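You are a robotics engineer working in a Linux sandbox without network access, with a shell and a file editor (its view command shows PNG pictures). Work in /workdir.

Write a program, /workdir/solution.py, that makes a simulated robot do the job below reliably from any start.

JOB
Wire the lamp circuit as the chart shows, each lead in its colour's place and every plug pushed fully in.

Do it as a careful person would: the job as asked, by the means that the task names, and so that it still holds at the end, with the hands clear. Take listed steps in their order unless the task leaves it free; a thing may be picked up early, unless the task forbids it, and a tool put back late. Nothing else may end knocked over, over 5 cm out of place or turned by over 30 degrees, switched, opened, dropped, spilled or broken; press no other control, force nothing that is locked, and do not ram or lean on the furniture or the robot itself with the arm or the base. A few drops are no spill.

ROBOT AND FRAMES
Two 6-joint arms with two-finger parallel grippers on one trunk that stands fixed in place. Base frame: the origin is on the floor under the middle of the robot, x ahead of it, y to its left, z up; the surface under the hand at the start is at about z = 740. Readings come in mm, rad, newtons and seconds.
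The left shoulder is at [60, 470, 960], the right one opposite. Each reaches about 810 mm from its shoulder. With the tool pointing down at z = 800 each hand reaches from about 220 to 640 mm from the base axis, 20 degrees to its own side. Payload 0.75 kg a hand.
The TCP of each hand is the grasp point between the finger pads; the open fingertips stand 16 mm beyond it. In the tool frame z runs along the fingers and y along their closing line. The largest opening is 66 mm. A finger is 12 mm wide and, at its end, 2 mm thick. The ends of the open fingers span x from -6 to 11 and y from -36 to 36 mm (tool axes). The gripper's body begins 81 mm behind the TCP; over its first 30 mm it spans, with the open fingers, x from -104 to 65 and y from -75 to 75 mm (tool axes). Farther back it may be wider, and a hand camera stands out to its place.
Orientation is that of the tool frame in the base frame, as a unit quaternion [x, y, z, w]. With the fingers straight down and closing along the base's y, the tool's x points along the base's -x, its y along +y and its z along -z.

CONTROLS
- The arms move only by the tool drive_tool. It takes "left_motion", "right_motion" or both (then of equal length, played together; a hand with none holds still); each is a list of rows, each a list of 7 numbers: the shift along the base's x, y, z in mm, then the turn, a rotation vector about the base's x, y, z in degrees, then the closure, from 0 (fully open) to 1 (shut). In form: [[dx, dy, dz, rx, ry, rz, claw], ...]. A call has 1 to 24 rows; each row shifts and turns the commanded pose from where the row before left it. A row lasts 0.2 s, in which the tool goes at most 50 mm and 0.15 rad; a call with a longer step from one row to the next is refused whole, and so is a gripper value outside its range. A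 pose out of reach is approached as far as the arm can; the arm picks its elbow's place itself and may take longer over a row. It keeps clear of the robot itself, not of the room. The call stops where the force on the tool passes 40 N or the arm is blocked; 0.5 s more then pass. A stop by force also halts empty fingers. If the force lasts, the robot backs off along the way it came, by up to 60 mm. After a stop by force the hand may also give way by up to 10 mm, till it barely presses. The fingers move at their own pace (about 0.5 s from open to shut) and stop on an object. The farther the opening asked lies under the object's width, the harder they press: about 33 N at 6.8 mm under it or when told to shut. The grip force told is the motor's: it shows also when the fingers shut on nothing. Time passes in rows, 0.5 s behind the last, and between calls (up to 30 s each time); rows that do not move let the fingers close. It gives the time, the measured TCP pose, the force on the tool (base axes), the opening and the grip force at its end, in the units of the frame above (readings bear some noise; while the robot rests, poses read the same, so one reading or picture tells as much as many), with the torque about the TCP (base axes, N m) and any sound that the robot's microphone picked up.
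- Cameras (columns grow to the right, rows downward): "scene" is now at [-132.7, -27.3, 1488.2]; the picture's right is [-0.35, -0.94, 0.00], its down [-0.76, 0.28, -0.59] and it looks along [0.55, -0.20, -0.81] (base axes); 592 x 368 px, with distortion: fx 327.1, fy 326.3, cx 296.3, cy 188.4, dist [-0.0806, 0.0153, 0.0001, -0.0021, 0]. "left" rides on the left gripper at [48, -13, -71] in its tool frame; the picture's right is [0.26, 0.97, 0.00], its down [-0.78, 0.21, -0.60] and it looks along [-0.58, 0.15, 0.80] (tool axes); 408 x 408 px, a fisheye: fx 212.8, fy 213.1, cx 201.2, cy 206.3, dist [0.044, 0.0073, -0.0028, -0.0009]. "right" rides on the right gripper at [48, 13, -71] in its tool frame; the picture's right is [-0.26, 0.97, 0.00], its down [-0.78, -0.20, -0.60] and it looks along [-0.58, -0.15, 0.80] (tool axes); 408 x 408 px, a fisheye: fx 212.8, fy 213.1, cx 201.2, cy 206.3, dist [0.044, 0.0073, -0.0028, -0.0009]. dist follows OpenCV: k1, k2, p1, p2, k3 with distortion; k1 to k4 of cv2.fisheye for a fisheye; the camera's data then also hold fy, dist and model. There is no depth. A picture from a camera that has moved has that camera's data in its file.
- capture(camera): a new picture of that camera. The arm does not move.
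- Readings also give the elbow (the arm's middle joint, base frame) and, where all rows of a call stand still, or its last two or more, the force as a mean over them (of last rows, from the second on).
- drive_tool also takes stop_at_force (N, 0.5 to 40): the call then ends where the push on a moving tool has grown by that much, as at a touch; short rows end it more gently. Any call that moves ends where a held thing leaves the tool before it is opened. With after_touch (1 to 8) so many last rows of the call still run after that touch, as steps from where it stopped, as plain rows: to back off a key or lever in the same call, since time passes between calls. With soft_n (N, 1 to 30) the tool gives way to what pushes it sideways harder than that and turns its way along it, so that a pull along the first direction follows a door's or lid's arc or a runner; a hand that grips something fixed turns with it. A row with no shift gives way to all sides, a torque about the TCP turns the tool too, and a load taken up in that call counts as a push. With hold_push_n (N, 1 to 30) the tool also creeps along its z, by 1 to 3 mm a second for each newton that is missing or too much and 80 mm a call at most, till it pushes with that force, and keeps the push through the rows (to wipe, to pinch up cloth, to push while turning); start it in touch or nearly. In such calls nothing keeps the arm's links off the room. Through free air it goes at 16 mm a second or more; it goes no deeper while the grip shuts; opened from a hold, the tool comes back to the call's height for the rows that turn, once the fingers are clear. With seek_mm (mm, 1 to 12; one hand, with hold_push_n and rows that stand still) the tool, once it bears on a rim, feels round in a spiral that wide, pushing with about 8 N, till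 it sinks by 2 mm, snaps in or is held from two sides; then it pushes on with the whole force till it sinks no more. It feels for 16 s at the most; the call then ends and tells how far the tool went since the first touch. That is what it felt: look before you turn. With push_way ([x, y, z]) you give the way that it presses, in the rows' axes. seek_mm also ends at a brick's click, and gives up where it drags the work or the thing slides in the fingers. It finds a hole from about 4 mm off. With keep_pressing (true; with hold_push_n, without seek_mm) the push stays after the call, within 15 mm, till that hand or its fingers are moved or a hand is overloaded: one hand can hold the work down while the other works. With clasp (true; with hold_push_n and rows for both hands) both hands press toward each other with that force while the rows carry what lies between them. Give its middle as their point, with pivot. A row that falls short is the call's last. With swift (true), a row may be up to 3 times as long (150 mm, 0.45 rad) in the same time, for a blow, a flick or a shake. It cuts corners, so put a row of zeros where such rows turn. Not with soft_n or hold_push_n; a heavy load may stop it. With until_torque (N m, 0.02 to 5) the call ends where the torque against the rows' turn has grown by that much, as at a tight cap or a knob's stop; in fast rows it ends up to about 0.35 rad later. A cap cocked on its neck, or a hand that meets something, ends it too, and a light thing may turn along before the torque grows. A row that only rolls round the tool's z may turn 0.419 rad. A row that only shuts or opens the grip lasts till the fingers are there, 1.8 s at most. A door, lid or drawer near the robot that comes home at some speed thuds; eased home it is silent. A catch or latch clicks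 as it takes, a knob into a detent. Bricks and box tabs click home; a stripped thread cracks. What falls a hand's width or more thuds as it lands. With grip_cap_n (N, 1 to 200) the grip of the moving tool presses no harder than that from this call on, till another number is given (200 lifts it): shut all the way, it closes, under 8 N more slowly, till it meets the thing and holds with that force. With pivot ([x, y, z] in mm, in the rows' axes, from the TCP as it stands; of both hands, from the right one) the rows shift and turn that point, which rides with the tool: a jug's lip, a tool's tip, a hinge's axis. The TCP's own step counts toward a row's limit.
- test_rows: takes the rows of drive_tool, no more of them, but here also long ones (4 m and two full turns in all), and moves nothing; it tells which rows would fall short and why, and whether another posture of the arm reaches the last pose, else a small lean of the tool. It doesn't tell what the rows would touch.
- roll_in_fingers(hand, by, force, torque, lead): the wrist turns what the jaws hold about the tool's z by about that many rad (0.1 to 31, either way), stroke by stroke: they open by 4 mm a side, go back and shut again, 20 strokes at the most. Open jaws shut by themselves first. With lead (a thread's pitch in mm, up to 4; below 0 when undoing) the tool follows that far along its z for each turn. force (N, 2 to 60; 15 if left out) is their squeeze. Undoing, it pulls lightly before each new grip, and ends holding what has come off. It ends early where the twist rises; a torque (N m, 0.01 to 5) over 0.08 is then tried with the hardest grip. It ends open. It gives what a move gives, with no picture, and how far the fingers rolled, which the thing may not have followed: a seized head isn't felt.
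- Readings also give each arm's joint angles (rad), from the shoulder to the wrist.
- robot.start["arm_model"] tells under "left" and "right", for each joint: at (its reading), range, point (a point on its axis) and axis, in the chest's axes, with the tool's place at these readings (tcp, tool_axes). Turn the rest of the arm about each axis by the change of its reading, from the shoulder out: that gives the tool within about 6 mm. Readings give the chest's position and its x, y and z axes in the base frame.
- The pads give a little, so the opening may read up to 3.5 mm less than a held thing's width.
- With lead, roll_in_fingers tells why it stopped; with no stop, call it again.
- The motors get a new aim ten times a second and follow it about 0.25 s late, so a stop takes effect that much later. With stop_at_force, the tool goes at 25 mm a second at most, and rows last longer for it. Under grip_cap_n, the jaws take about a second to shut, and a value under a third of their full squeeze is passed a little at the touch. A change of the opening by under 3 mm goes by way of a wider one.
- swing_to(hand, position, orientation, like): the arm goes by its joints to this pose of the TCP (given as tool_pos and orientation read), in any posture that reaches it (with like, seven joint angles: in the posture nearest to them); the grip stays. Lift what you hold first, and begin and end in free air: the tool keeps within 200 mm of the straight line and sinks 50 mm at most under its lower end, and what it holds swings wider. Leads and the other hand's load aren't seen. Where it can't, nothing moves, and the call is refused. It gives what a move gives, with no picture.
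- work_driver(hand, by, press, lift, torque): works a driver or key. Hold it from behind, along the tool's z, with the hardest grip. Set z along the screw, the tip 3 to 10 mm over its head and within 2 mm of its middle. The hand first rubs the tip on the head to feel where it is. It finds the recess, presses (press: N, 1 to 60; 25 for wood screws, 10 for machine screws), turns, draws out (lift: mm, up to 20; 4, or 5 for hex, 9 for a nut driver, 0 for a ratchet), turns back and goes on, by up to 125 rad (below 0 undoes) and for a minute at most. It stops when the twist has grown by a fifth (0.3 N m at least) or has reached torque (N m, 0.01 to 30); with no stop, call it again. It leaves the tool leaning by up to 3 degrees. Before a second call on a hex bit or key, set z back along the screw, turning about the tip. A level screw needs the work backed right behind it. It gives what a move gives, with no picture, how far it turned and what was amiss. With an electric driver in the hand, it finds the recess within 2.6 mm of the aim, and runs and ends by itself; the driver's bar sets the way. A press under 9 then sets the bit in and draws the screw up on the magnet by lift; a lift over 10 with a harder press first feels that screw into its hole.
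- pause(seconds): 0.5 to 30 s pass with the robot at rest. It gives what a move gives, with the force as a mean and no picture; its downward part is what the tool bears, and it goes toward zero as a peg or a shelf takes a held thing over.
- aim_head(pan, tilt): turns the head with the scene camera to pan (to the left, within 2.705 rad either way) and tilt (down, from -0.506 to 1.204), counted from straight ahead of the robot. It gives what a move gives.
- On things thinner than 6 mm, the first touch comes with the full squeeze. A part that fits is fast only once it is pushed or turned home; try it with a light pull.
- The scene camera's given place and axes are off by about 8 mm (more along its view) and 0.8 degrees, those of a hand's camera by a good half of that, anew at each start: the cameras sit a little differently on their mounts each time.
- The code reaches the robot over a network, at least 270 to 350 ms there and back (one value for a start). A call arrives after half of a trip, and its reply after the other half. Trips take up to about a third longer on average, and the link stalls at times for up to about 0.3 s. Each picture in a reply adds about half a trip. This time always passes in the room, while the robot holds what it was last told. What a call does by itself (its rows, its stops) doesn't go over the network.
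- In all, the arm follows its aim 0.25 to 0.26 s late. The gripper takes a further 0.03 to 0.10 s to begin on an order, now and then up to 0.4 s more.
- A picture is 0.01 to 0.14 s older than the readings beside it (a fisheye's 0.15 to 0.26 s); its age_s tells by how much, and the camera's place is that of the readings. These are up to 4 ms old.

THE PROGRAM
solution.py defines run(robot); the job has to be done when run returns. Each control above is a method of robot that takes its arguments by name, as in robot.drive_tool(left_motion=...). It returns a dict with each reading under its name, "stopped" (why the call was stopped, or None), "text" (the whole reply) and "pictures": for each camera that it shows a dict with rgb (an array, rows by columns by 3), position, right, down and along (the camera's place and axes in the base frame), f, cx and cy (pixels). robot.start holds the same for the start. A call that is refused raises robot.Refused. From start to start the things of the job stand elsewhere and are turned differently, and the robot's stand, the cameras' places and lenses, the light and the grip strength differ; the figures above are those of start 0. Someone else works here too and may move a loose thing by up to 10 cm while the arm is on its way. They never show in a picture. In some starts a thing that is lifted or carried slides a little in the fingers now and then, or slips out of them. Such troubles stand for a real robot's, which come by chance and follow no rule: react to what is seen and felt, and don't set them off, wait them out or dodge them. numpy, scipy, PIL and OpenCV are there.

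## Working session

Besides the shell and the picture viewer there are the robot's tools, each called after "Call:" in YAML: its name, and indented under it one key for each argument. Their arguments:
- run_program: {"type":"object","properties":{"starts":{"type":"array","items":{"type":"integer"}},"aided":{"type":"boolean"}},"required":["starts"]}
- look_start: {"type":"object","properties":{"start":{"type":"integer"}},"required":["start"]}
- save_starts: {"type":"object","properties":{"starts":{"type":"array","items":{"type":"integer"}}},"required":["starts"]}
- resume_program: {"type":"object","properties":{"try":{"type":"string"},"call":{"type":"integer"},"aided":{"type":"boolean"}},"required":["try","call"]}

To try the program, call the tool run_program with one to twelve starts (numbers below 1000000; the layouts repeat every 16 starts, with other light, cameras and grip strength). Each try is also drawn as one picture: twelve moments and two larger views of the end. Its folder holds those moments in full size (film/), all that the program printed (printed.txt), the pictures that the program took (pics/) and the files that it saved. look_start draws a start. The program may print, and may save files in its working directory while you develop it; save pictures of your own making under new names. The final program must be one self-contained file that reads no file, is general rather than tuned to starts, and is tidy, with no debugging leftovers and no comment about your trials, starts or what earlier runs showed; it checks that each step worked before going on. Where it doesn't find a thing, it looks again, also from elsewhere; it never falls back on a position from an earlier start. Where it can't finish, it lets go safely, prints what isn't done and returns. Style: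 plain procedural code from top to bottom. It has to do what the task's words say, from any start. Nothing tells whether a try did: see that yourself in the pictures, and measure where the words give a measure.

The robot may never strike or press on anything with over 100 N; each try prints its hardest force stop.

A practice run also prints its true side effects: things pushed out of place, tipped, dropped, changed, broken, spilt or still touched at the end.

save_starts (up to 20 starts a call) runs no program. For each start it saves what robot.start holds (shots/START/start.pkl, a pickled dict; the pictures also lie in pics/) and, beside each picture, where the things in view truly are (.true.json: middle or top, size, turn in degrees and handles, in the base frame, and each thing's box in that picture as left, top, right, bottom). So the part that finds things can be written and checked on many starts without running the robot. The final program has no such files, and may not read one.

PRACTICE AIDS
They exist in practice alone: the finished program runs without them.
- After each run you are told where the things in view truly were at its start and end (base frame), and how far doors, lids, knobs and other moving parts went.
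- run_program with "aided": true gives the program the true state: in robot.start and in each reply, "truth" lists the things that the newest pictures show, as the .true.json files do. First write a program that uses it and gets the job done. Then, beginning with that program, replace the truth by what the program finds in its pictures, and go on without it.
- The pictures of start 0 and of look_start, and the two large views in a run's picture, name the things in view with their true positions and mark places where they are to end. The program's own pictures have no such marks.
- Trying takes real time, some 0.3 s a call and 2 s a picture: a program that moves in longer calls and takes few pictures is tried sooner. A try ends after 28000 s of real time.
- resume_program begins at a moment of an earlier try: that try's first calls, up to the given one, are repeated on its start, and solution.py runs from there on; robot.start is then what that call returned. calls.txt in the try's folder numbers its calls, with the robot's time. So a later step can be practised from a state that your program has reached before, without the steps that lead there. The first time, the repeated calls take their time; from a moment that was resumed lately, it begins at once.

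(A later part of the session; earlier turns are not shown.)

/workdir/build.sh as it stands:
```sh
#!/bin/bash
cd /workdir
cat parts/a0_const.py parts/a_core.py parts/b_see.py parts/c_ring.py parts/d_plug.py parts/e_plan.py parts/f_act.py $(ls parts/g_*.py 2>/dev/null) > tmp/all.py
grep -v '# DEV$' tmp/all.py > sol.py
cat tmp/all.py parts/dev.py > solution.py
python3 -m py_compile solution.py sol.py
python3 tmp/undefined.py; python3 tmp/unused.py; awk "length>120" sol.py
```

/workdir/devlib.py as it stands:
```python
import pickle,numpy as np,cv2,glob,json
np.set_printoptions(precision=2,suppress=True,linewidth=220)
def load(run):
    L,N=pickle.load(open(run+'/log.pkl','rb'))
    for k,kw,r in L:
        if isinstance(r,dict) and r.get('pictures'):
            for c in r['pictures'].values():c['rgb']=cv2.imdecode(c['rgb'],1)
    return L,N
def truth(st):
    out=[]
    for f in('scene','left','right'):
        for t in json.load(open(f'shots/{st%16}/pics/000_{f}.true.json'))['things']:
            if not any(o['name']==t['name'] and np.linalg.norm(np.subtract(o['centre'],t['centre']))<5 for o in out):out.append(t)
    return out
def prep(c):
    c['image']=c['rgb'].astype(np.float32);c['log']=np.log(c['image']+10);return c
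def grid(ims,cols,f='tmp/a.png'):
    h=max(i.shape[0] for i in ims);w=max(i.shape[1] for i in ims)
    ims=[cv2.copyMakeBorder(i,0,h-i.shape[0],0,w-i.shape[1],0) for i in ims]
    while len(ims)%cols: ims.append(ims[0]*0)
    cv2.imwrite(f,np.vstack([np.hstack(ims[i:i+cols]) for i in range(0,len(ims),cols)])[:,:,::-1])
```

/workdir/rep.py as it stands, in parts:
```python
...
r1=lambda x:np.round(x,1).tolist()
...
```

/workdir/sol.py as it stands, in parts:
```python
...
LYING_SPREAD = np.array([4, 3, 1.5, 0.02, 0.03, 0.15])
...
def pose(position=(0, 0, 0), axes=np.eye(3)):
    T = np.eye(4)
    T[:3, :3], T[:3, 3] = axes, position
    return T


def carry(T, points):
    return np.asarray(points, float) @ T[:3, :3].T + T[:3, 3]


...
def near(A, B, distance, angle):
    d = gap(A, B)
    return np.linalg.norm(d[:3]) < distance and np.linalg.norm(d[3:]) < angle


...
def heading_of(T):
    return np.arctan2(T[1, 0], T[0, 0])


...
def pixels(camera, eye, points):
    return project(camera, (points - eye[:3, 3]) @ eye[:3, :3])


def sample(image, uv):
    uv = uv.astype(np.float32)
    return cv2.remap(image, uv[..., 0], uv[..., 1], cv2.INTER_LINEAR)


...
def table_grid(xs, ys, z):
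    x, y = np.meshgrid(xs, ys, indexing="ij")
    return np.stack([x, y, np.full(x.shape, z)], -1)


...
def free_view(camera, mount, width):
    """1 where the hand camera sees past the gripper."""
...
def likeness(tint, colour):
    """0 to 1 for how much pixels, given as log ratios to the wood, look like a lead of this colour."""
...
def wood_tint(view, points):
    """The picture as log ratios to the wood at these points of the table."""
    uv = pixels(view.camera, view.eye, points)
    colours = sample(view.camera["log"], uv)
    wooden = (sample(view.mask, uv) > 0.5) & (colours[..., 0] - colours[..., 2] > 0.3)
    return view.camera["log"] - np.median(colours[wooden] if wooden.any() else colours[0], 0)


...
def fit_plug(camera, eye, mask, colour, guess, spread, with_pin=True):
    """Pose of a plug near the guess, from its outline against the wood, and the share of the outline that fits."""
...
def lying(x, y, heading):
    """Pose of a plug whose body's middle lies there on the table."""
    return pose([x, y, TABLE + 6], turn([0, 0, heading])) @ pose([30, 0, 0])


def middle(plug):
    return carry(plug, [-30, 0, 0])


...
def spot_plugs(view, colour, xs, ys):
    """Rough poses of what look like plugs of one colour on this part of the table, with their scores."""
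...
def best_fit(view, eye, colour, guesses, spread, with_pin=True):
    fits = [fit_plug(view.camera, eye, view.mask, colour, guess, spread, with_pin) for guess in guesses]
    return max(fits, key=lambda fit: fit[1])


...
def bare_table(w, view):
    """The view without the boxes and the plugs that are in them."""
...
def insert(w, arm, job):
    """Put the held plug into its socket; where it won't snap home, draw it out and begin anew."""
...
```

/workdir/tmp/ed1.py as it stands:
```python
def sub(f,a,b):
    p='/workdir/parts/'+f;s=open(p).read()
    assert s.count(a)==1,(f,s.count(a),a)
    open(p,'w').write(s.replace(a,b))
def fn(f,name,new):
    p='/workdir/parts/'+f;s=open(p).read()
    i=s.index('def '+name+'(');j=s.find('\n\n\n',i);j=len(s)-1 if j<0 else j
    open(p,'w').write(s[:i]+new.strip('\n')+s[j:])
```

```bash
cd /workdir; cat tmp/shutstat.py; cat parts/e_plan.py
```

```text
import sys; sys.path.insert(0,'/workdir')
from rep import *
import os
rows=[]
for run in sorted(os.listdir('runs')):
    if run[:3] not in sys.argv[1:]: continue
    try:L,N=pickle.load(open('runs/'+run+'/log.pkl','rb'))
    except Exception: continue
    downs=[];stop=False
    for j,(i,t,k) in enumerate(N):
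        if t=='way':downs=[];stop=False;arm=k['arm'];g=gr(k['grip'])
        if t=='down':downs.append(k)
        if t=='fit':free=downs[-1]['f'];n0=len(downs)
        if t=='dropped' and k['stopped'] and 'limit' in k['stopped']:stop=True
        if t=='shut':
            f=[d['f'][2]-free[2] for d in downs[n0:]]
            eased=len(f)>2 and f[-2]>10
            r=L[i][2];after=np.array(r[arm+'_wrist_force'])
            nxt=[(tt,kk) for _,tt,kk in N[j+1:j+60]]
            res=next((kk['result'] for tt,kk in [(tt,kk) for _,tt,kk in N[j+1:]] if tt=='result'),None)
            tip=any(tt=='retaken' for tt,kk in nxt[:next((a for a,(tt,kk) in enumerate(nxt) if tt in('result','poke')),60)])
            rows.append((run,i,g,f[-1],eased,stop,after[2]-free[2],np.linalg.norm(after),downs[-1]['e'][2],res,tip))
for lo,hi in ((-9,2),(2,4),(4,5),(5,6),(6,7),(7,8),(8,9),(9,10),(10,30)):
    for e in (False,True):
        s=[r for r in rows if lo<=r[3]<hi and r[4]==e]
        if s:print(lo,hi,'eased' if e else '',len(s),'stops',sum(r[5] for r in s),'after %.1f max %.1f'%(np.mean([r[6] for r in s]),max(r[7] for r in s)),'z %.1f'%np.mean([r[8] for r in s]),'retaken',sum(r[10] for r in s),'missed',sum(r[9]=='missed' for r in s))
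for r in rows:
    if r[5]:print(r[:4])


# Planning

def box_pose(w, box):
    x, y, yaw = w.state[48 + 3 * box:51 + 3 * box]
    return pose([x, y, TABLE], turn([0, 0, yaw]))


def box_corners(box, margin):
    return np.array([[x * (BOX_DEPTH / 2 + margin), y * (BOXES[box].width / 2 + margin), z]
                     for x in (-1, 1) for y in (-1, 1) for z in (0, BOXES[box].height)])


def clearance(w, goal, width):
    """Least distance of the gripper at this pose from the boxes and from the robot's deck."""
    fingers = [finger_point(width, side, depth, front, True)
               for side in (1, -1) for depth in range(0, 96, 12) for front in (True, False)]
    body = [[x, side * y, z] for side in (1, -1)
            for x, y, z in ((-104, 30, -81), (-70, 30, -81), (-40, 75, -81), (40, 75, -81), (70, 30, -90))]
    points = carry(goal, fingers + body)
    least = np.maximum(points[:, 0] - DECK[0], points[:, 2] - DECK[1]).min()
    for box in range(4):
        beyond = np.abs(carry(np.linalg.inv(box_pose(w, box)), points)) - box_corners(box, 0)[-1]
        least = min(least, beyond.max(1).min())
    return least


def past_plug(w, socket, goal):
    """Distance of the opened fingers at this tool pose from a plug in a socket."""
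    x, y, z = carry(np.linalg.inv(goal) @ socket_pose(w.state, socket), np.linspace([0, 0, 0], [-45, 0, 0], 7)).T
    front, rear = [finger_point(OPENING, 1, 16 - z, edge, True) for edge in (True, False)]
    return np.max([z - 16, front[0] - x, x - rear[0], np.abs(y) - rear[1] - np.maximum(-29 - z, 0)], 0).min() - 6


def strain(w, arm, goal, width=OPENING):
    """How awkward a tool pose is for an arm: over 100 where it is out of the question."""
    room = clearance(w, goal, width)
    for socket in w.seated if goal[2, 3] < TABLE + SOCKET_HEIGHT else []:
        room = min(room, past_plug(w, socket, goal) + 3)
    q = joints_for(arm, goal, WORK_POSTURE, arm.errors) if room > 3 and abs(heading_of(goal)) > 0.9 else None
    if q is None or q[2] < 0.55 or q[4] < 0.15 or slack(arm, q) < 0.06:
        return 1000.0
    return (np.maximum([(q[1] - 1.0) / 0.1, (1.1 - q[2]) / 0.3, (0.5 - q[4]) / 0.15, (10 - room) / 4], 0) ** 2).sum()


def grip_pose(tilt, ahead, skew=0):
    """Tool pose in the frame of a lying plug, with the fingertips on the table on both sides of it."""
    lean = np.radians(tilt)
    return pose([-ahead, 0, 16 * np.cos(lean) + max(7.5 * np.sin(lean), 0) - 6], hand_axes(skew, tilt))


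def best_roll(w, arm, socket, grip):
    """Strain and turn about the pin with which an arm best pushes a plug, held so, into a socket."""
    frame, options = socket_pose(w.state, socket), []
    for degrees in (0, 10, 20, 30):
        roll = pose(axes=turn([-arm.side * np.radians(degrees), 0, 0]))
        options.append(((degrees / 15) ** 2 + strain(w, arm, frame @ pose([PIN, 0, 0]) @ roll @ grip), degrees, roll))
    return min(options)[::2]


def pin_hidden(arm, grip):
    """How far (mm) the line from the camera to the pin's far side cuts into the nearer finger."""
    cut = 0
    for x, y, z in np.linspace(np.linalg.inv(grip)[:3, 3], arm.mount[:3, 3], 40):
        front, rear = [finger_point(12, 1, 16 - z, edge, False) for edge in (True, False)]
        if front[0] < x < rear[0]:
            cut = max(cut, abs(y) + 1.5 - rear[1])
    return cut


def setbacks(w, socket, arm, ahead):
    """Cost of using an arm that is parked, or an arm or a hold with which the work on a socket has gone wrong."""
    return 0.5 * arm.parked + 2 * w.missed.count((socket, arm.name)) + w.missed.count((socket, ahead))


def plan_grip(w, plug, socket):
    """Cost, arm and grip with which to take a lying plug to its socket."""
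    options = []
    for arm in w.arms:
        for rank, (tilt, ahead) in enumerate(GRIPS):
            grip = grip_pose(tilt, ahead)
            cost = 0.2 * rank + pin_hidden(arm, grip) + strain(w, arm, plug @ grip)
            if cost < 100:
                cost += best_roll(w, arm, socket, grip)[0] + setbacks(w, socket, arm, ahead)
            options.append((cost, arm, grip))
    return min(options, key=lambda option: option[0])


def hindrance(w, socket, colour, plug):
    """0 to 1 for how much the lead that is to hang from a socket would be in the way of a plug of this colour."""
    if w.chart[socket] == colour:
        return 0.0
    ends = [socket_pose(w.state, other)[:2, 3] for other in SOCKETS if w.chart[other] == w.chart[socket]]
    mouth = socket_pose(w.state, socket)[:2, 3]
    half = np.mean(ends, 0)[1] - mouth[1]
    corners = mouth + [[-40, 0], [-100, 0], [-125, 30 * np.sign(half)], [-125, half]]
    cable = np.linspace(corners[:-1], corners[1:], 20)
    return max(ramp(np.linalg.norm(cable - carry(plug, [-34, 0, 0])[:2], axis=2).min(), 40, 22),
               ramp(past_plug(w, socket, plug @ grip_pose(25, 35)), 8, 0))


def free_places(w, scene, job, plug, ahead):
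    """Costs and places, near a plug and its socket, where it would lie clear of other leads now and later."""
    others = other_leads(scene, job.colour, plug)
    mouths = np.array([socket_pose(w.state, socket)[:2, 3] for socket in SOCKETS])
    around, options = table_grid(np.arange(-66, 0, 2), np.arange(-30, 31, 2), -3), []
    loose = np.reshape([middle(other.plug) for other in scene.jobs if other is not job], (-1, 1, 3))
    for x, y, _ in table_grid(np.arange(-96, 97, 8), np.arange(-72, 73, 8), 0).reshape(-1, 3) + middle(plug):
        place, face = lying(x, y, 0), mouths[np.abs(mouths[:, 1] - y).argmin(), 0]
        distance = np.linalg.norm(middle(place) - middle(plug))
        if 295 < x < face - 54 and mouths[-1, 1] - 60 < y < mouths[0, 1] + 40 and distance > 15:
            way = np.linspace(carry(plug, [-ahead, 0, -3]), carry(place, [-ahead, 0, -3]), 50)[None, 8:]
            trail = carry(place, np.linspace([0, 0, 0], [-120, 0, 0], 13))
            cost = (25 * sample(others, pixels(scene.camera, scene.eye, carry(place, around))).mean()
                    + 0.7 * sample(others, pixels(scene.camera, scene.eye, way)).max()
                    + distance / 200 + abs(y - mouths[SOCKETS.index(job.socket), 1]) / 100
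                    + 2 * ramp(np.linalg.norm(loose - trail, axis=2).min(initial=45), 45, 25)
                    + 2 * max(hindrance(w, socket, job.colour, place) for socket in SOCKETS))
            options.append((cost, place))
    return sorted(options, key=lambda option: option[0])


def plan_move(w, scene, job, plug, crowd):
    """Arm, grip and place with which to move a plug to where it is easier to take; None if there are none."""
    failures = np.array([w.missed.count((job.socket, ahead)) for ahead in HANDLES])
    for ahead in np.array(HANDLES)[np.argsort(crowd + 0.003 * np.arange(len(HANDLES)) + 0.01 * failures)]:
        grips = [(abs(tilt - 20) / 15 + abs(skew) / 10, arm, grip_pose(tilt, ahead, skew))
                 for arm in w.arms for tilt, skew in STANCES]
        grips = [(cost + setbacks(w, job.socket, arm, ahead) + strain(w, arm, plug @ grip), arm, grip)
                 for cost, arm, grip in grips]
        grips = [option for option in grips if option[0] < 100]
        for _, place in free_places(w, scene, job, plug, ahead)[:120] if grips else []:
            options = [(cost + strain(w, arm, place @ grip), arm, grip) for cost, arm, grip in grips]
            cost, arm, grip = min(options, key=lambda option: option[0])
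            if cost < 100 and plan_grip(w, place, job.socket)[0] < 100:
                return arm, grip, place
    return None


def plan(w, scene, job, plug, crowd, aside):
    """Arm and grip for a plug, and a place for it if it can't go straight to its socket; None if there is no way."""
    if not aside and crowd[0] < CROWDED:
        cost, arm, grip = plan_grip(w, plug, job.socket)
        if cost < 100:
            return arm, grip, None
    return plan_move(w, scene, job, plug, crowd)
```

```bash
cd /workdir; cat pics_of.py; python3 pics_of.py 3 031_start211:211-211 031_start211:216-216 031_start211:221-221 031_start211:237-237 031_start211:242-242; cat parts/d_plug.py
```

```text
from devlib import *
import sys
# usage: pics_of.py cols run:a-b run:a-b ...
ims=[];cache={}
for spec in sys.argv[2:]:
    run,rng=spec.split(':');a,b=map(int,(rng.split('-')*2)[:2])
    if run not in cache:cache[run]=load('runs/'+run)[0]
    L=cache[run]
    for i in range(a,min(b+1,len(L))):
        m,kw,r=L[i]
        if m=='capture':
            im=r['pictures'][kw['camera']]['rgb']
            im=im[::-1,::-1] if kw['camera']!='scene' else cv2.resize(im[90:294,170:410],(408,347),interpolation=cv2.INTER_CUBIC)
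            im=np.ascontiguousarray(im);cv2.putText(im,run[4:]+' '+str(i),(3,14),0,0.5,(255,255,255),1);ims.append(im)
grid(ims,int(sys.argv[1]))


# Seeing plugs

def ramp(value, low, high):
    return np.clip((value - low) / (high - low), 0, 1)


def likeness(tint, colour):
    """0 to 1 for how much pixels, given as log ratios to the wood, look like a lead of this colour."""
    warm, yellow, light = tint[..., 0] - tint[..., 1], tint[..., 1] - tint[..., 2], tint.mean(-1)
    if colour == "red":
        return ramp(warm, 0.25, 0.55)
    if colour == "yellow":
        return ramp(yellow, 0.2, 0.5) * ramp(warm, 0.45, 0.25)
    if colour == "blue":
        return ramp(warm + yellow, -0.6, -1.0)
    colourless = ramp(warm, 0.35, 0.15) * ramp(warm + yellow, -1.05, -0.8) * ramp(yellow, 0.45, 0.25)
    return ramp(light, -0.45, -0.8) * colourless


def wood_tint(view, points):
    """The picture as log ratios to the wood at these points of the table."""
    uv = pixels(view.camera, view.eye, points)
    colours = sample(view.camera["log"], uv)
    wooden = (sample(view.mask, uv) > 0.5) & (colours[..., 0] - colours[..., 2] > 0.3)
    return view.camera["log"] - np.median(colours[wooden] if wooden.any() else colours[0], 0)


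def solid(sections):
    """Corners of a bar with rounded square sections, in the plug's frame: at its tip, x along the pin."""
    angles = np.radians(np.add.outer([0, 90, 180, 270], [1, 30, 60, 89]).ravel())
    ways = np.c_[np.cos(angles), np.sin(angles)]
    return np.vstack([np.c_[np.full(16, -back), np.sign(ways) * (half - radius) + ways * radius]
                      for back, half, radius in sections])


def plug_outline(camera, eye, mask, plug, with_pin):
    """Visible points of a plug's outline, their pixels and outward normals, and the part that each is on."""
    hulls, rows = [], []
    for part, sections in enumerate(PLUG):
        corners = solid(sections)
        uv = pixels(camera, eye, carry(plug, corners))
        order = cv2.convexHull(uv.astype(np.float32), returnPoints=False)[:, 0]
        hulls.append(uv[order].astype(np.float32))
        loop = np.c_[corners, uv][np.r_[order, order[0]]]
        length = np.r_[0, np.linalg.norm(np.diff(loop[:, 3:], axis=0), axis=1).cumsum()]
        at = np.arange(0, length[-1], 1.0 if part == 0 else 1.5)
        points = np.transpose([np.interp(at, length, column) for column in loop.T[:3]])
        uv = pixels(camera, eye, carry(plug, points))
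        normals = (np.roll(uv, -1, 0) - np.roll(uv, 1, 0))[:, ::-1] * [1, -1]
        rows.append(np.c_[points, uv, normals / np.linalg.norm(normals, axis=1)[:, None], np.full(len(at), part)])
    rows = np.vstack(rows[0 if with_pin else 1:3])
    beyond = rows[:, 3:5] + 2 * rows[:, 5:7]
    free = [all(cv2.pointPolygonTest(hull, tuple(b), True) < -1 for hull in hulls) for b in beyond]
    rows = rows[np.array(free) & (sample(mask, rows[None, :, 3:5])[0] > 0.99)]
    return rows[:, :3], rows[:, 3:5], rows[:, 5:7], rows[:, 7].astype(int)


def against_wood(camera, colour):
    """A picture that rises from a part of this colour to the wood around it."""
    image = camera["image"]
    if colour == "black":
        return 0.8 * np.ptp(image, axis=2) + 0.3 * image.mean(2)
    return image / (image.sum(2, keepdims=True) + 30) * 300 @ np.float32(AGAINST_WOOD[colour])


def fit_plug(camera, eye, mask, colour, guess, spread, with_pin=True):
    """Pose of a plug near the guess, from its outline against the wood, and the share of the outline that fits."""
    def place(v):
        return guess @ pose([-30, 0, 0]) @ pose(v[:3] * spread[:3], turn(v[3:] * spread[3:])) @ pose([30, 0, 0])

    images = [against_wood(camera, "pin"), against_wood(camera, colour)]
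    v = np.zeros(6)
    for reach in (7, 5, 3, 2.5, 2.5):
        points, uv, normals, parts = plug_outline(camera, eye, mask, place(v), with_pin)
        if len(points) < 20:
            return guess, 0.0
        (pin, pin_clear), (edge, clear) = [trace_edges(image, uv, normals, reach, 2.5) for image in images]
        edge, clear = np.where(parts[:, None] == 0, pin, edge), np.where(parts == 0, pin_clear & (reach < 4), clear)

        slopes = np.transpose([((pixels(camera, eye, carry(place(v + 0.01 * e), points)) - uv) * normals).sum(1) / 0.01
                               for e in np.eye(6)])[clear]
        wanted = (((edge - uv) * normals).sum(1) - np.where(parts == 0, HALO["pin"], HALO[colour]))[clear]
        change = np.zeros(6)
        for scale in np.geomspace(reach, 0.25 * reach, 6):
            weights = 0.5 / (scale ** 2 + (wanted - slopes @ change) ** 2)
            change = np.linalg.solve(slopes.T * weights @ slopes + np.eye(6), slopes.T * weights @ wanted - v)
        v = v + change
    return place(v), (np.abs(wanted - slopes @ change) < 0.9).sum() / len(points)


def lying(x, y, heading):
    """Pose of a plug whose body's middle lies there on the table."""
    return pose([x, y, TABLE + 6], turn([0, 0, heading])) @ pose([30, 0, 0])


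def middle(plug):
    return carry(plug, [-30, 0, 0])


def level(plug):
    return lying(*middle(plug)[:2], heading_of(plug))


def opening_at(ahead):
    return OPENING if ahead < 50 else 17.0


def plug_kernels(headings, cell):
    """For each heading, weights that favour a plug's body and relief on bare table."""
    x, y = np.meshgrid(*[np.arange(-22, 23) * cell] * 2, indexing="ij")
    kernels = []
    for heading in headings:
        a, b = x * np.cos(heading) + y * np.sin(heading), np.abs(y * np.cos(heading) - x * np.sin(heading))
        zones = [(1.0, (np.abs(a) < 14) & (b < 5.5)), (0.3, (np.abs(a + 24) < 7) & (b < 2.5)),
                 (-1.0, (np.abs(a) < 20) & (np.abs(b - 14) < 3)), (-0.4, (np.abs(a - 26) < 6) & (b < 7)),
                 (-0.3, (np.abs(a + 27) < 5) & (np.abs(b - 8) < 2.5))]
        kernels.append(sum(gain * zone / zone.sum() for gain, zone in zones).ravel())
    return np.float32(kernels)


def spot_plugs(view, colour, xs, ys):
    """Rough poses of what look like plugs of one colour on this part of the table, with their scores."""
    cell, headings = 1.5, np.radians(np.arange(-180, 180, 10))
    grid = table_grid(np.arange(*xs, cell), np.arange(*ys, cell), TABLE + 7)
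    uv = pixels(view.camera, view.eye, grid)
    like = np.float32(likeness(sample(wood_tint(view, grid), uv), colour) * (sample(view.mask, uv) > 0.5))
    spots = cv2.blur(like, (5, 5)) - cv2.blur(like, (25, 25)) > 0.35
    windows = sliding_window_view(np.pad(like, 22), (45, 45))[spots].reshape(-1, 45 * 45)
    scores = windows @ plug_kernels(headings, cell).T
    places, plugs = grid[spots], []
    while len(scores) and scores.max() > 0.5:
        spot, heading = np.unravel_index(scores.argmax(), scores.shape)
        plugs.append((lying(*places[spot, :2], headings[heading]), scores.max()))
        scores[np.all(np.abs(carry(np.linalg.inv(plugs[-1][0]), places) + [50, 0, 0]) < [55, 11, 10], axis=1)] = 0
    return plugs


def best_fit(view, eye, colour, guesses, spread, with_pin=True):
    fits = [fit_plug(view.camera, eye, view.mask, colour, guess, spread, with_pin) for guess in guesses]
    return max(fits, key=lambda fit: fit[1])


def filled(view, colour, plugs, ring):
    """For each pose of a plug, how many more pixels within its outline have this colour than not, beside a ring."""
    x, y = view.eye[:2, 3]
    like = likeness(wood_tint(view, table_grid(x + np.arange(-100, 60, 4), y + np.arange(-100, 100, 4), TABLE)), colour)
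    votes, around = view.mask * (2 * like - 1), np.ones((len(plugs), *like.shape), np.float32)
    cover(votes, view.camera, view.eye, ring)
    for mask, plug in zip(around, plugs):
        for sections in PLUG[1:]:
            cover(mask, view.camera, view.eye, carry(plug, solid(sections)[::2]))
    return ((1 - around) * votes).sum((1, 2))


def find_plugs(view, colour):
    """Poses of the plugs of one colour that lie on the table, wholly in a hand's picture."""
    plugs = []
    for guess, score in spot_plugs(view, colour, view.eye[0, 3] + [-130, 210], view.eye[1, 3] + [-190, 190]):
        if score > 0.65:
            ways = guess, lying(*middle(guess)[:2], heading_of(guess) + np.pi)
            fits = [fit_plug(view.camera, view.eye, view.mask, colour, way, LYING_SPREAD) for way in ways]
            plug = max(fits, key=lambda fit: fit[1] + 0.05 * (fit[0][0, 0] + fit[0][:3, 0] @ guess[:3, 0]))[0]
            axis = pixels(view.camera, view.eye, carry(plug, np.linspace([-30, 0, 0], [-55, 0, 0], 8)))
            least = 0.5 if plug[0, 0] > 0 else 0.7
            if max(share for _, share in fits) > least and sample(view.mask, axis[None]).min() > 0.5:
                plugs.append(plug)
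    return plugs


def other_leads(view, colour, plug):
    """1 where the picture shows a lead of another colour, on the wood around this plug."""
    tint = wood_tint(view, carry(plug, table_grid(np.arange(-100, 20, 3), np.arange(-60, 61, 3), -6)))
    likes = {other: likeness(tint, other) for other in COLOURS}
    likes["black"] *= ramp(tint[..., 0] - tint[..., 2], -0.2, -0.35)
    return np.float32(np.max([likes[other] for other in COLOURS if other != colour], 0) * view.mask)


def taken_up(view, colour, plug, zones):
    """The share that other leads take up in a hand's picture, for each (from, to, half width) zone along a plug."""
    others = cv2.morphologyEx(other_leads(view, colour, plug), cv2.MORPH_OPEN, np.ones((3, 3), np.uint8))
    grids = [np.vstack([table_grid(np.arange(rear, front + 1), np.linspace(-half, half, 31), z) for z in (-3, 6)])
             for rear, front, half in zones]
    return np.array([sample(others, pixels(view.camera, view.eye, carry(plug, grid))).mean() for grid in grids])


def crowding(view, colour, plug):
    """For each of the handles, how much of the fingers' landing place is taken up."""
    return taken_up(view, colour, plug, [(-7 - ahead, 13 - ahead, opening_at(ahead) / 2 + 4) for ahead in HANDLES])
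```

View /workdir/tmp/a.png

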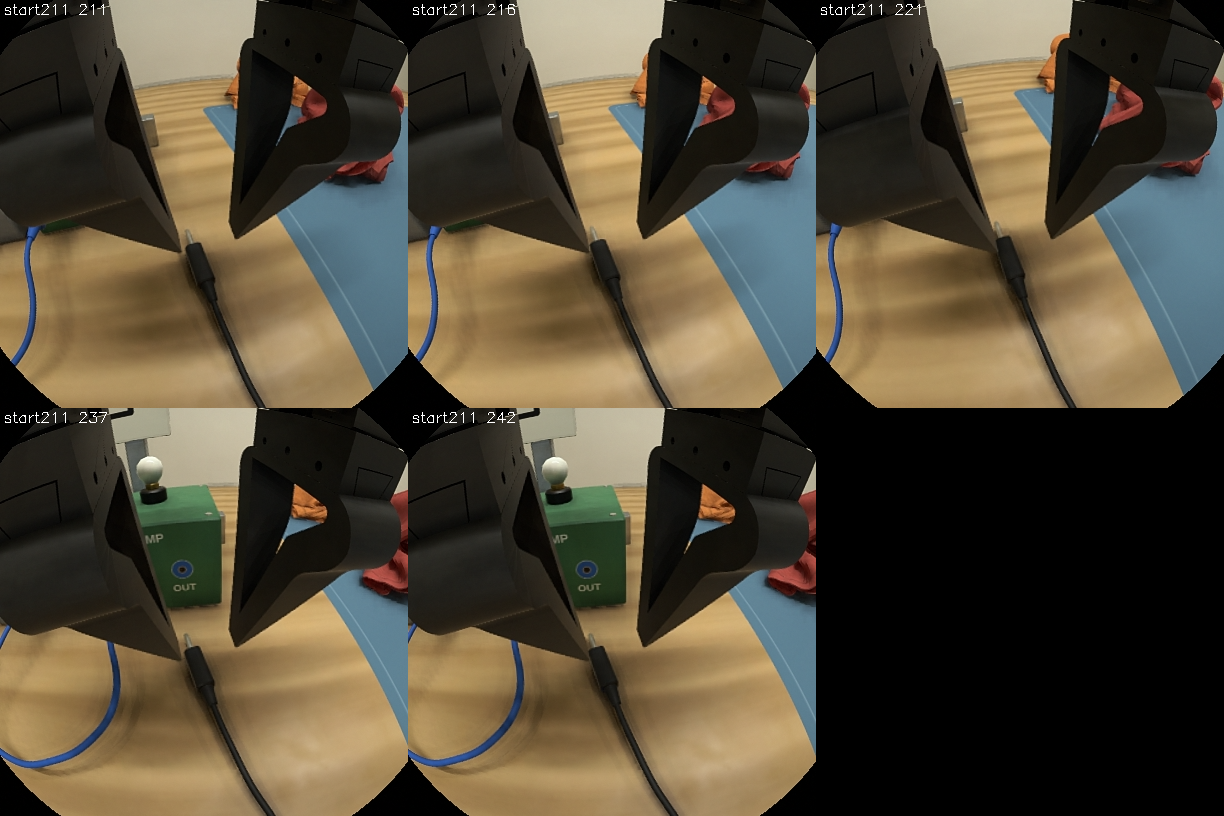

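```bash
cd /workdir; cat > tmp/miss1.py <<'E'
import sys; sys.path.insert(0,'/workdir')
from rep import *
import sol
run=sys.argv[1];colour=sys.argv[2]
L,N=load('runs/'+run)
ims=[]
for i,t,k in N:
    if t=='look' and str(i) in sys.argv[3:]:
        c=prep(L[i][2]['pictures'][k['arm']]);mount=k['mount']
        view=SimpleNamespace(camera=c,mask=free_view(c,mount,k['width']),eye=k['eye'])
        view=bare_table(SimpleNamespace(state=k['state'],seated=k['seated']),view)
        xs,ys=view.eye[0, 3] + [-130, 210], view.eye[1, 3] + [-190, 190]
        g=table_grid(np.arange(*xs,1.5),np.arange(*ys,1.5),747)
        tint=wood_tint(view,g)
        like=likeness(tint,colour)*view.mask
        ims.append(np.dstack([like*255,view.mask*80,like*255]).astype(np.uint8)[::-1,::-1])
        print(i,'wood',np.exp(c['log'][0,0]-tint[0,0]))
        for guess,score in spot_plugs(view,colour,xs,ys):
            ways = guess, lying(*middle(guess)[:2], heading_of(guess) + np.pi)
            fits = [fit_plug(view.camera, view.eye, view.mask, colour, way, LYING_SPREAD) for way in ways]
            uv=pixels(c,view.eye,middle(guess)[None])
            print('  ',r1(middle(guess)),round(np.degrees(heading_of(guess))),'%.2f'%score,[round(f[1],2) for f in fits],np.round(sample(tint,uv[None])[0,0],2),sample(c['image'],uv[None])[0,0])
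grid(ims,3)
E
python3 tmp/miss1.py 031_start211 black 211 216 221 237 242
```

```text
211 wood [167.09 139.18  93.25]
   [377.8, -375.7, 746.0] 0 1.12 [np.float64(0.38), np.float64(0.64)] [-1.5  -1.32 -1.05] [27.38 27.28 22.67]
   [424.3, -546.7, 746.0] -100 1.06 [np.float64(0.43), np.float64(0.47)] [-1.62 -1.32 -0.85] [23.01 27.26 29.91]
   [302.8, -384.7, 746.0] -170 0.62 [np.float64(0.37), np.float64(0.27)] [-1.29 -1.16 -0.91] [36.43 33.98 28.38]
216 wood [180.53 150.54 101.16]
   [377.3, -375.4, 746.0] 0 1.08 [np.float64(0.42), np.float64(0.67)] [-1.57 -1.43 -1.13] [27.73 26.02 22.77]
   [422.3, -546.4, 746.0] -90 0.91 [np.float64(0.54), np.float64(0.74)] [-1.49 -1.12 -0.68] [30.5  39.   41.06]
   [302.3, -384.4, 746.0] -170 0.60 [np.float64(0.27), np.float64(0.38)] [-1.19 -1.01 -0.69] [45. 45. 41.]
221 wood [177.06 147.73  99.7 ]
   [378.3, -377.9, 746.0] 0 0.97 [np.float64(0.96), np.float64(0.66)] [-1.45 -1.28 -0.98] [31.44 31.   27.44]
   [376.8, -365.9, 746.0] -110 0.65 [np.float64(0.13), np.float64(0.06)] [-0.88 -0.93 -1.02] [63.25 48.58 25.91]
   [418.8, -547.4, 746.0] -90 0.59 [np.float64(0.55), np.float64(0.59)] [-1.25 -0.86 -0.39] [40.56 52.5  57.68]
   [303.3, -385.4, 746.0] -170 0.55 [np.float64(0.38), np.float64(0.26)] [-0.86 -0.82 -0.65] [80.46 70.93 58.32]
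237 wood [176.06 146.02  97.99]
   [376.5, -319.8, 746.0] 10 1.07 [np.float64(0.37), np.float64(0.64)] [-1.6  -1.44 -1.14] [25.5  24.53 21.46]
   [303.0, -342.3, 746.0] -160 0.59 [np.float64(0.31), np.float64(0.21)] [-1.28 -1.1  -0.75] [39.31 38.81 36.31]
   [352.5, -280.8, 746.0] 90 0.57 [np.float64(0.06), np.float64(0.03)] [-0.74 -0.78 -0.85] [74.07 57.07 31.89]
242 wood [173.84 144.19  96.62]
   [377.1, -320.2, 746.0] 10 1.06 [np.float64(0.94), np.float64(0.61)] [-1.62 -1.46 -1.16] [24.41 23.44 20.44]
   [303.6, -342.7, 746.0] -160 0.61 [np.float64(0.27), np.float64(0.26)] [-1.06 -0.88 -0.51] [50.12 50.12 47.94]
   [353.1, -281.2, 746.0] 110 0.55 [np.float64(0.07), np.float64(0.11)] [-0.73 -0.78 -0.87] [73.61 55.83 30.61]
```

```bash
cd /workdir; cat > tmp/miss2.py <<'E'
import sys; sys.path.insert(0,'/workdir')
from rep import *
import sol,os,time
from multiprocessing import Pool
def find2(view, colour, offs):
    plugs = []
    for guess, score in spot_plugs(view, colour, view.eye[0, 3] + [-130, 210], view.eye[1, 3] + [-190, 190]):
        if score > 0.65:
            ways = guess, lying(*middle(guess)[:2], heading_of(guess) + np.pi)
            fits = [best_fit(view, view.eye, colour, [way @ pose([x,0,0]) for x in offs], LYING_SPREAD) for way in ways]
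            plug = max(fits, key=lambda fit: fit[1] + 0.05 * (fit[0][0, 0] + fit[0][:3, 0] @ guess[:3, 0]))[0]
            axis = pixels(view.camera, view.eye, carry(plug, np.linspace([-30, 0, 0], [-55, 0, 0], 8)))
            least = 0.5 if plug[0, 0] > 0 else 0.7
            if max(share for _, share in fits) > least and sample(view.mask, axis[None]).min() > 0.5:
                plugs.append((plug,max(share for _, share in fits),fits[0][1],fits[1][1],(np.linalg.inv(guess)@plug)[0,3]))
    return plugs
def one(run):
    out=[]
    try:L,N=load('runs/'+run)
    except Exception: return out
    for j,(i,t,k) in enumerate(N):
        if t=="look":lk=k;li=i
        if t=="plan":colour=k['colour']
        if t=='aim':want=k['plug']
        if t=='hover':
            c=prep(L[li][2]['pictures'][lk['arm']]);mount=lk['mount']
            view=SimpleNamespace(camera=c,mask=free_view(c,mount,lk['width']),eye=lk['eye'])
            view=bare_table(SimpleNamespace(state=lk['state'],seated=lk['seated']),view)
            nxt=None
            for _,tt,kk in N[j+1:]:
                if tt=='fit':nxt=kk
                if tt in('fit','result'):break
            out.append((run,i,colour,want,[find2(view,colour,o) for o in ((0,),(0,5),(-4,0,4))],nxt))
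    return out
if __name__=='__main__':
    runs=[r for r in sorted(os.listdir('runs')) if r[:3] in sys.argv[1:]]
    with Pool(2) as p: rows=sum(p.map(one,runs),[])
    pickle.dump(rows,open('tmp/miss2.pkl','wb'))
E
time python3 tmp/miss2.py 029 030 031
cat > tmp/miss3.py <<'E'
import sys; sys.path.insert(0,'/workdir')
from rep import *
rows=pickle.load(open('tmp/miss2.pkl','rb'))
print(len(rows))
def near_(ps,want):
    return min(ps,key=lambda p:np.linalg.norm(middle(p[0])-middle(want)),default=None)
def s(p,want): return '-' if p is None else '%s h%.0f d%.0f s%.2f(%.2f %.2f)'%(r1(middle(p[0])[:2]),np.degrees(heading_of(p[0])),np.linalg.norm(middle(p[0])-middle(want)),p[1],p[2],p[3])
for v in range(3):
    print(v,'found',sum(len(r[4][v]) for r in rows),'none',sum(not r[4][v] for r in rows),'share',np.mean([near_(r[4][v],r[3])[1] for r in rows if r[4][v]]))
for run,i,colour,want,res,nxt in rows:
    ps=[near_(r,want) for r in res]
    diff=any((p is None)!=(ps[0] is None) or p is not None and not near(p[0],ps[0][0],3,0.1) for p in ps[1:])
    if diff or ps[0] is None: print(run,i,colour,' | '.join(s(p,want) for p in ps),'|| fit',nxt and ('%s %.2f'%(r1(middle(nxt['plug'])[:2]),nxt['share'])))
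E
python3 tmp/miss3.py
```

```text
433
0 found 455 none 5 share 0.9092449944698369
1 found 463 none 1 share 0.9151927520879356
2 found 462 none 1 share 0.9157734911280857
030_start208 324 black [356.5, -304.3] h137 d10 s0.73(0.40 0.73) | [359.1, -307.0] h-43 d7 s0.89(0.89 0.73) | [359.1, -307.0] h-43 d7 s0.90(0.90 0.73) || fit None
030_start208 327 black - | - | - || fit None
030_start212 207 black - | [347.4, -281.6] h3 d2 s0.87(0.87 0.67) | [347.4, -281.6] h3 d2 s0.87(0.87 0.68) || fit None
030_start215 443 black - | [366.5, -74.1] h-1 d6 s0.88(0.88 0.65) | [365.2, -73.9] h-1 d6 s0.71(0.71 0.71) || fit None
030_start215 448 black [355.9, -71.5] h-3 d14 s0.63(0.49 0.63) | [366.6, -73.9] h-1 d6 s0.75(0.75 0.63) | [366.6, -73.9] h-1 d6 s0.75(0.75 0.63) || fit [356.2, -73.6] 0.38
031_start211 211 black - | [383.7, -377.0] h4 d6 s0.93(0.93 0.64) | [383.7, -377.0] h4 d6 s0.93(0.93 0.64) || fit None
031_start211 216 black [424.0, -549.6] h74 d173 s0.74(0.54 0.74) | [383.8, -377.0] h4 d6 s0.97(0.97 0.67) | [383.8, -377.0] h4 d6 s0.97(0.97 0.67) || fit None
031_start211 237 black - | [382.2, -319.8] h15 d6 s0.91(0.91 0.64) | [382.2, -319.8] h15 d6 s0.91(0.91 0.64) || fit None
real	6m22.720s
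user	11m58.487s
sys	0m3.459s
```

```bash
cd /workdir/tmp; python3 - <<'E'
from ed1 import *
sub('d_plug.py','''            fits = [fit_plug(view.camera, view.eye, view.mask, colour, way, LYING_SPREAD) for way in ways]
''','''            fits = [best_fit(view, view.eye, colour, [way, way @ pose([5, 0, 0])], LYING_SPREAD) for way in ways]
''')
E
cd ..; diff -r parts parts_031; ./build.sh; python3 tmp/shutstat.py 029 030 031; python3 rep.py 031_start220 8 9 | grep -v "run \|look" | head -120
```

```text
diff -r parts/d_plug.py parts_031/d_plug.py
163c163
<             fits = [best_fit(view, view.eye, colour, [way, way @ pose([5, 0, 0])], LYING_SPREAD) for way in ways]
---
>             fits = [fit_plug(view.camera, view.eye, view.mask, colour, way, LYING_SPREAD) for way in ways]
names checked
unused top ['run']
attrs unread set()
-9 2  1 stops 0 after -5.6 max 25.2 z 1.4 retaken 0 missed 0
-9 2 eased 1 stops 0 after 0.2 max 7.4 z 1.0 retaken 0 missed 0
2 4  3 stops 0 after -0.6 max 5.4 z 1.1 retaken 0 missed 0
2 4 eased 4 stops 0 after -0.7 max 5.7 z 0.6 retaken 0 missed 0
4 5  59 stops 0 after 3.1 max 15.1 z 1.1 retaken 2 missed 1
4 5 eased 3 stops 0 after 1.3 max 8.6 z 1.1 retaken 0 missed 0
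5 6  67 stops 0 after 3.9 max 14.1 z 1.3 retaken 3 missed 1
5 6 eased 4 stops 0 after 2.4 max 7.3 z 1.6 retaken 0 missed 0
6 7  59 stops 1 after 4.8 max 15.0 z 1.2 retaken 1 missed 2
6 7 eased 8 stops 0 after 2.0 max 12.9 z 1.1 retaken 1 missed 1
7 8  48 stops 0 after 5.8 max 15.7 z 1.2 retaken 1 missed 2
7 8 eased 8 stops 0 after 3.5 max 10.7 z 1.0 retaken 0 missed 0
8 9  22 stops 2 after 5.7 max 15.8 z 1.2 retaken 5 missed 3
8 9 eased 10 stops 0 after 3.2 max 9.9 z 1.0 retaken 2 missed 2
9 10  24 stops 0 after 8.2 max 18.8 z 1.0 retaken 0 missed 0
9 10 eased 8 stops 0 after 4.8 max 13.7 z 1.0 retaken 0 missed 0
10 30  3 stops 0 after 9.1 max 16.3 z 0.9 retaken 0 missed 0
10 30 eased 13 stops 0 after 6.6 max 17.4 z 1.7 retaken 0 missed 0
('030_start212', 115, (20, np.float64(36.0)), np.float64(8.5))
('030_start230', 147, (25, np.float64(35.0)), np.float64(8.2))
('031_start216', 282, (20, np.float64(36.0)), np.float64(6.1))
== 8 379 yellow (2, 0) False [372.0, 106.7, 746.0, -10.0]
 aim left ((20, np.float64(36.0)), None)
 hover [379.1, 105.4, 742.2, -20.0] [0.0, 0.0, 0.024000000208616257, 0.06199999898672104]
 aim left ((20, np.float64(36.0)), None)
 hover [378.4, 105.3, 743.1, -20.3] [0.0, 0.0, 0.026000000536441803, 0.0729999989271164]
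 way left (20, np.float64(36.0)) None
 down [1.0, -1.6, 2.9] [-0.5, 0.3, -0.1] [-2.0, 1.7, 2.0]
 down [-0.5, -0.1, -0.4] [-0.4, 0.4, -0.2] [-3.3, 3.2, 2.4]
 fit 0.81 [379.7, 104.8, 741.9, -20.8] [0.0, 0.0, 0.032999999821186066, 0.09600000083446503]
 down [-1.0, 0.5, -0.5] [-0.3, 0.3, 0.3] [-3.3, 4.0, 2.8]
 down [-0.8, -0.1, 1.5] [-0.4, 0.2, 0.3] [-8.2, 7.9, 7.8]
 shut 11.1 [-30.3, 0.0, 23.8]
 held 0.52 [-0.2, 0.7, -3.8] [0.5, -2.8, 1.3]
  stage 391 {'askew': 3.59, 'step': -4.0, 'seen': True}
 held 0.40 [2.4, -0.5, 2.2] [-0.3, 2.3, -1.3]
  retaken 393 {'off': [-2.12, 0.94, -4.97, 0.46, -1.46, 1.46], 'share': 0.45}
  stage 393 {'askew': 1.08, 'step': -4.0, 'seen': True}
 held 0.54 [2.1, 0.1, -0.4] [0.1, -4.7, -0.4]
 held 0.57 [2.4, 0.1, -1.1] [0.1, -3.7, -0.4]
 held 0.59 [2.1, -0.1, -0.6] [0.1, -4.3, -0.5]
 held 0.55 [2.2, -0.2, -0.5] [0.0, -4.5, -0.6]
 push d3.3 f1.7 [2.8, -1.0, -0.2] [-1.7, 1.6, 0.9] 
 push d3.5 f4.6 [3.1, -2.3, -1.6] [-4.6, 2.3, 1.9] 
 push d3.6 f7.0 [3.2, -2.5, -1.8] [-7.0, 2.1, 1.8] 
 push d3.8 f8.3 [3.4, -2.4, -1.9] [-8.3, 0.9, 3.4] 
  late 409 {'nearer': 0.19}
  poke 409 {'at': [-1.01, -1.59], 'went_in': False}
 held 0.49 [2.5, -0.3, 2.3] [-0.1, -6.0, -0.5]
  stage 412 {'askew': 5.94, 'step': -2.0, 'seen': True}
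 held 0.60 [-0.6, 0.5, -2.7] [0.1, 0.3, 0.2]
  stage 414 {'askew': 0.6, 'step': -2.0, 'seen': True}
 held 0.60 [-0.0, -0.4, 1.0] [-0.1, 0.2, -0.3]
 held 0.68 [-0.2, -0.1, -0.3] [0.1, 1.6, 0.1]
 held 0.56 [-0.3, -0.1, -0.9] [0.1, 2.9, 0.2]
 held 0.57 [-0.4, -0.6, -0.1] [-0.0, 1.6, -0.4]
 push d4.7 f1.9 [3.5, -1.1, -0.4] [-1.9, 0.1, -0.2] 
 push d4.8 f5.8 [3.8, -2.3, -1.4] [-5.8, 1.9, 2.0] 
 push d5.0 f8.3 [4.0, -2.5, -1.6] [-8.3, -0.5, 2.4] 
  late 429 {'nearer': 1.23}
  poke 429 {'at': [-0.38, -0.68], 'went_in': False}
 held 0.58 [-0.2, -0.1, 0.2] [0.0, -0.2, -0.2]
  stage 432 {'askew': 0.16, 'step': -2.0, 'seen': True}
 held 0.67 [0.0, -0.2, 0.4] [-0.1, -0.6, -0.2]
  retaken 435 {'off': [2.85, 0.85, 0.42, 0.58, -9.88, 0.36], 'share': 0.69}
 held 0.68 [1.2, -0.2, 0.9] [-0.2, -6.1, -0.9]
 held 0.67 [1.3, -0.2, 1.0] [-0.2, -6.3, -0.8]
 held 0.61 [1.2, -0.4, 1.5] [-0.3, -6.9, -1.1]
 push d4.4 f4.3 [2.6, -1.0, -0.3] [-4.3, 0.7, 1.4] 
 push d4.7 f8.3 [3.0, -1.2, -0.6] [-8.3, 1.5, 3.6] 
  late 446 {'nearer': 2.1}
  poke 446 {'at': [-0.17, 0.7], 'went_in': False}
  lay 449 {'e': [2.86, -1.92, 17.74], 'f': [1.5, 0.9, 2.8], 'width': 11.0}
  lay 450 {'e': [4.52, -4.02, 8.43], 'f': [0.4, -0.9, 9.7], 'width': 11.0}
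  lay 451 {'e': [4.87, -4.1, 6.15], 'f': [4.1, -1.8, 12.2], 'width': 11.0}
  result 453 {'result': 'missed'}
 survey 456 [7.5, 3.3, -3.7, 0.4, 0.3, -0.4, -0.3, -7.0]
== 9 456 yellow (2, 0) False [375.0, 106.8, 746.0, -10.0]
 aim left ((15, np.float64(38.0)), None)
 hover [382.0, 104.8, 742.6, -18.1] [0.0, 0.0, 0.017000000923871994, 0.03500000014901161]
 aim left ((15, np.float64(38.0)), None)
 hover [380.5, 105.3, 742.9, -18.9] [0.0, 0.0, 0.03099999949336052, 0.05999999865889549]
 way left (15, np.float64(38.0)) None
 down [2.4, -2.1, 0.9] [-1.0, -0.5, 0.2] [-0.7, -0.3, 2.4]
 down [1.2, -1.1, -0.7] [-0.8, -0.5, -0.4] [0.6, -0.7, 1.6]
 fit 0.80 [381.6, 104.6, 742.3, -18.7] [0.0, 0.0, 0.04100000113248825, 0.09000000357627869]
 down [-2.2, 0.5, -1.2] [-0.7, -0.1, -0.5] [-1.2, 1.7, 2.3]
 down [-3.4, 1.4, 1.3] [-0.6, 0.2, -0.0] [-9.6, 9.4, 11.4]
 down [-3.4, 1.4, 1.3] [0.0, 0.0, 0.0] [-8.4, 8.6, 8.9]
 shut 10.9 [-36.8, 0.0, 21.9]
 held 0.61 [1.7, 0.2, -3.5] [-0.2, 1.4, -0.0]
  stage 469 {'askew': 1.61, 'step': -4.0, 'seen': True}
 held 0.54 [0.6, -0.3, 0.6] [0.2, 0.1, -0.2]
 held 0.51 [1.1, -0.6, 1.8] [0.2, -2.8, -0.8]
 held 0.63 [0.0, 0.2, -0.0] [0.1, 0.2, 0.2]
 held 0.64 [0.0, 0.0, 0.2] [0.1, -0.7, 0.0]
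 push d5.7 f1.1 [3.9, 0.1, -0.2] [-1.1, 0.0, -0.4] 
 push d7.0 f2.7 [5.4, 0.2, -1.3] [-2.7, -0.4, -0.2] 
 push d10.6 f3.6 [8.9, 0.2, -1.8] [-3.6, -1.7, -3.3] 
 push d13.7 f3.8 [12.1, 0.2, -1.9] [-3.8, -0.8, -2.5] 
 push d15.6 f7.1 [14.0, 0.2, -1.9] [-7.1, -0.3, -0.8] 
 push d16.1 f11.1 [14.5, 0.2, -1.9] [-11.1, 0.8, 0.2] 
  poke 487 {'at': [-0.55, -0.15], 'went_in': np.True_}
 seat 0.60 bare 0.0 [469.9, 71.6, 781.0, 0.4] [0.5, 4.8, -2.6, -15.9, 0.8, -3.5]
 regrip [-13.8, 1.6, -9.6, -0.4, 1.8, -1.7]
 push d16.2 f10.1 [0.0, 0.3, 0.1] [-10.1, 10.7, -0.9] 
 seat 0.43 bare 0.0 [468.0, 70.5, 783.0, -0.8] [2.0, -1.7, -2.6, 10.7, -0.0, -0.1]
 regrip [2.2, 0.1, -3.5, 11.0, 0.1, -0.2]
 push d16.0 f3.6 [0.1, 0.2, -0.1] [-3.6, 1.4, 1.1] 
 pull b0.2 p6.0 [-0.2, -0.2, -0.3] [0.9, 2.6, 0.2]  
 pull b2.4 p4.9 [-2.4, -0.6, -0.2] [5.6, -1.1, 2.0]  
 pull b3.9 p4.1 [-3.9, -0.5, -0.3] [0.0, 4.6, 0.7]  
 pull b7.0 p2.6 [-7.0, -0.9, -0.4] [6.6, -5.4, 2.8]  
 pull b7.1 p4.6 [-7.1, -0.7, -1.1] [7.2, -7.5, 1.8]  
 pull b7.6 p6.6 [-7.7, -0.6, -1.8] [8.2, -7.8, 0.8]  
 pull b23.5 p-1.4 [-23.6, -11.1, -4.2] [3.2, -5.6, -0.2]  
  drawn 509 {'out': True, 'friction': 5.8}
 held 0.57 [-0.7, 0.3, -2.3] [0.3, 1.4, -0.4]
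  stage 511 {'askew': 0.25, 'step': -6.0, 'seen': True}
 held 0.48 [0.3, -0.0, -1.2] [-0.2, 1.3, 0.1]
 held 0.61 [1.1, 0.2, 0.2] [0.2, -1.5, 0.4]
 held 0.59 [1.2, 0.1, -0.0] [0.2, -1.1, 0.3]
 held 0.66 [1.1, -0.6, 1.3] [0.2, -2.5, -0.6]
 push d4.5 f1.3 [3.5, -0.1, -0.1] [-1.3, -0.2, 0.1] 
 push d7.7 f2.0 [6.8, -0.1, -1.0] [-2.0, -0.7, 0.7] 
 push d12.8 f2.9 [11.8, 0.6, -1.0] [-2.9, -2.3, -0.7] 
 push d14.9 f8.2 [14.0, 0.3, -1.0] [-8.2, 2.5, 2.1] 
 push d18.0 f7.5 [17.1, 0.6, -1.2] [-7.5, -2.3, -1.2] 
 push d19.9 f8.7 [19.0, 0.7, -1.0] [-8.7, 0.0, 0.0] 
  poke 529 {'at': [-0.63, -0.88], 'went_in': np.True_}
  result 531 {'result': 'in'}
 survey 534 [7.3, 3.5, -3.7, 0.5, 0.3, -0.5, -0.3, -6.9]
  check 534 {'seated': {(0, 1), (2, 1), (0, 0), (3, 1), (1, 1), (2, 0), (3, 0), (1, 0)}}
```

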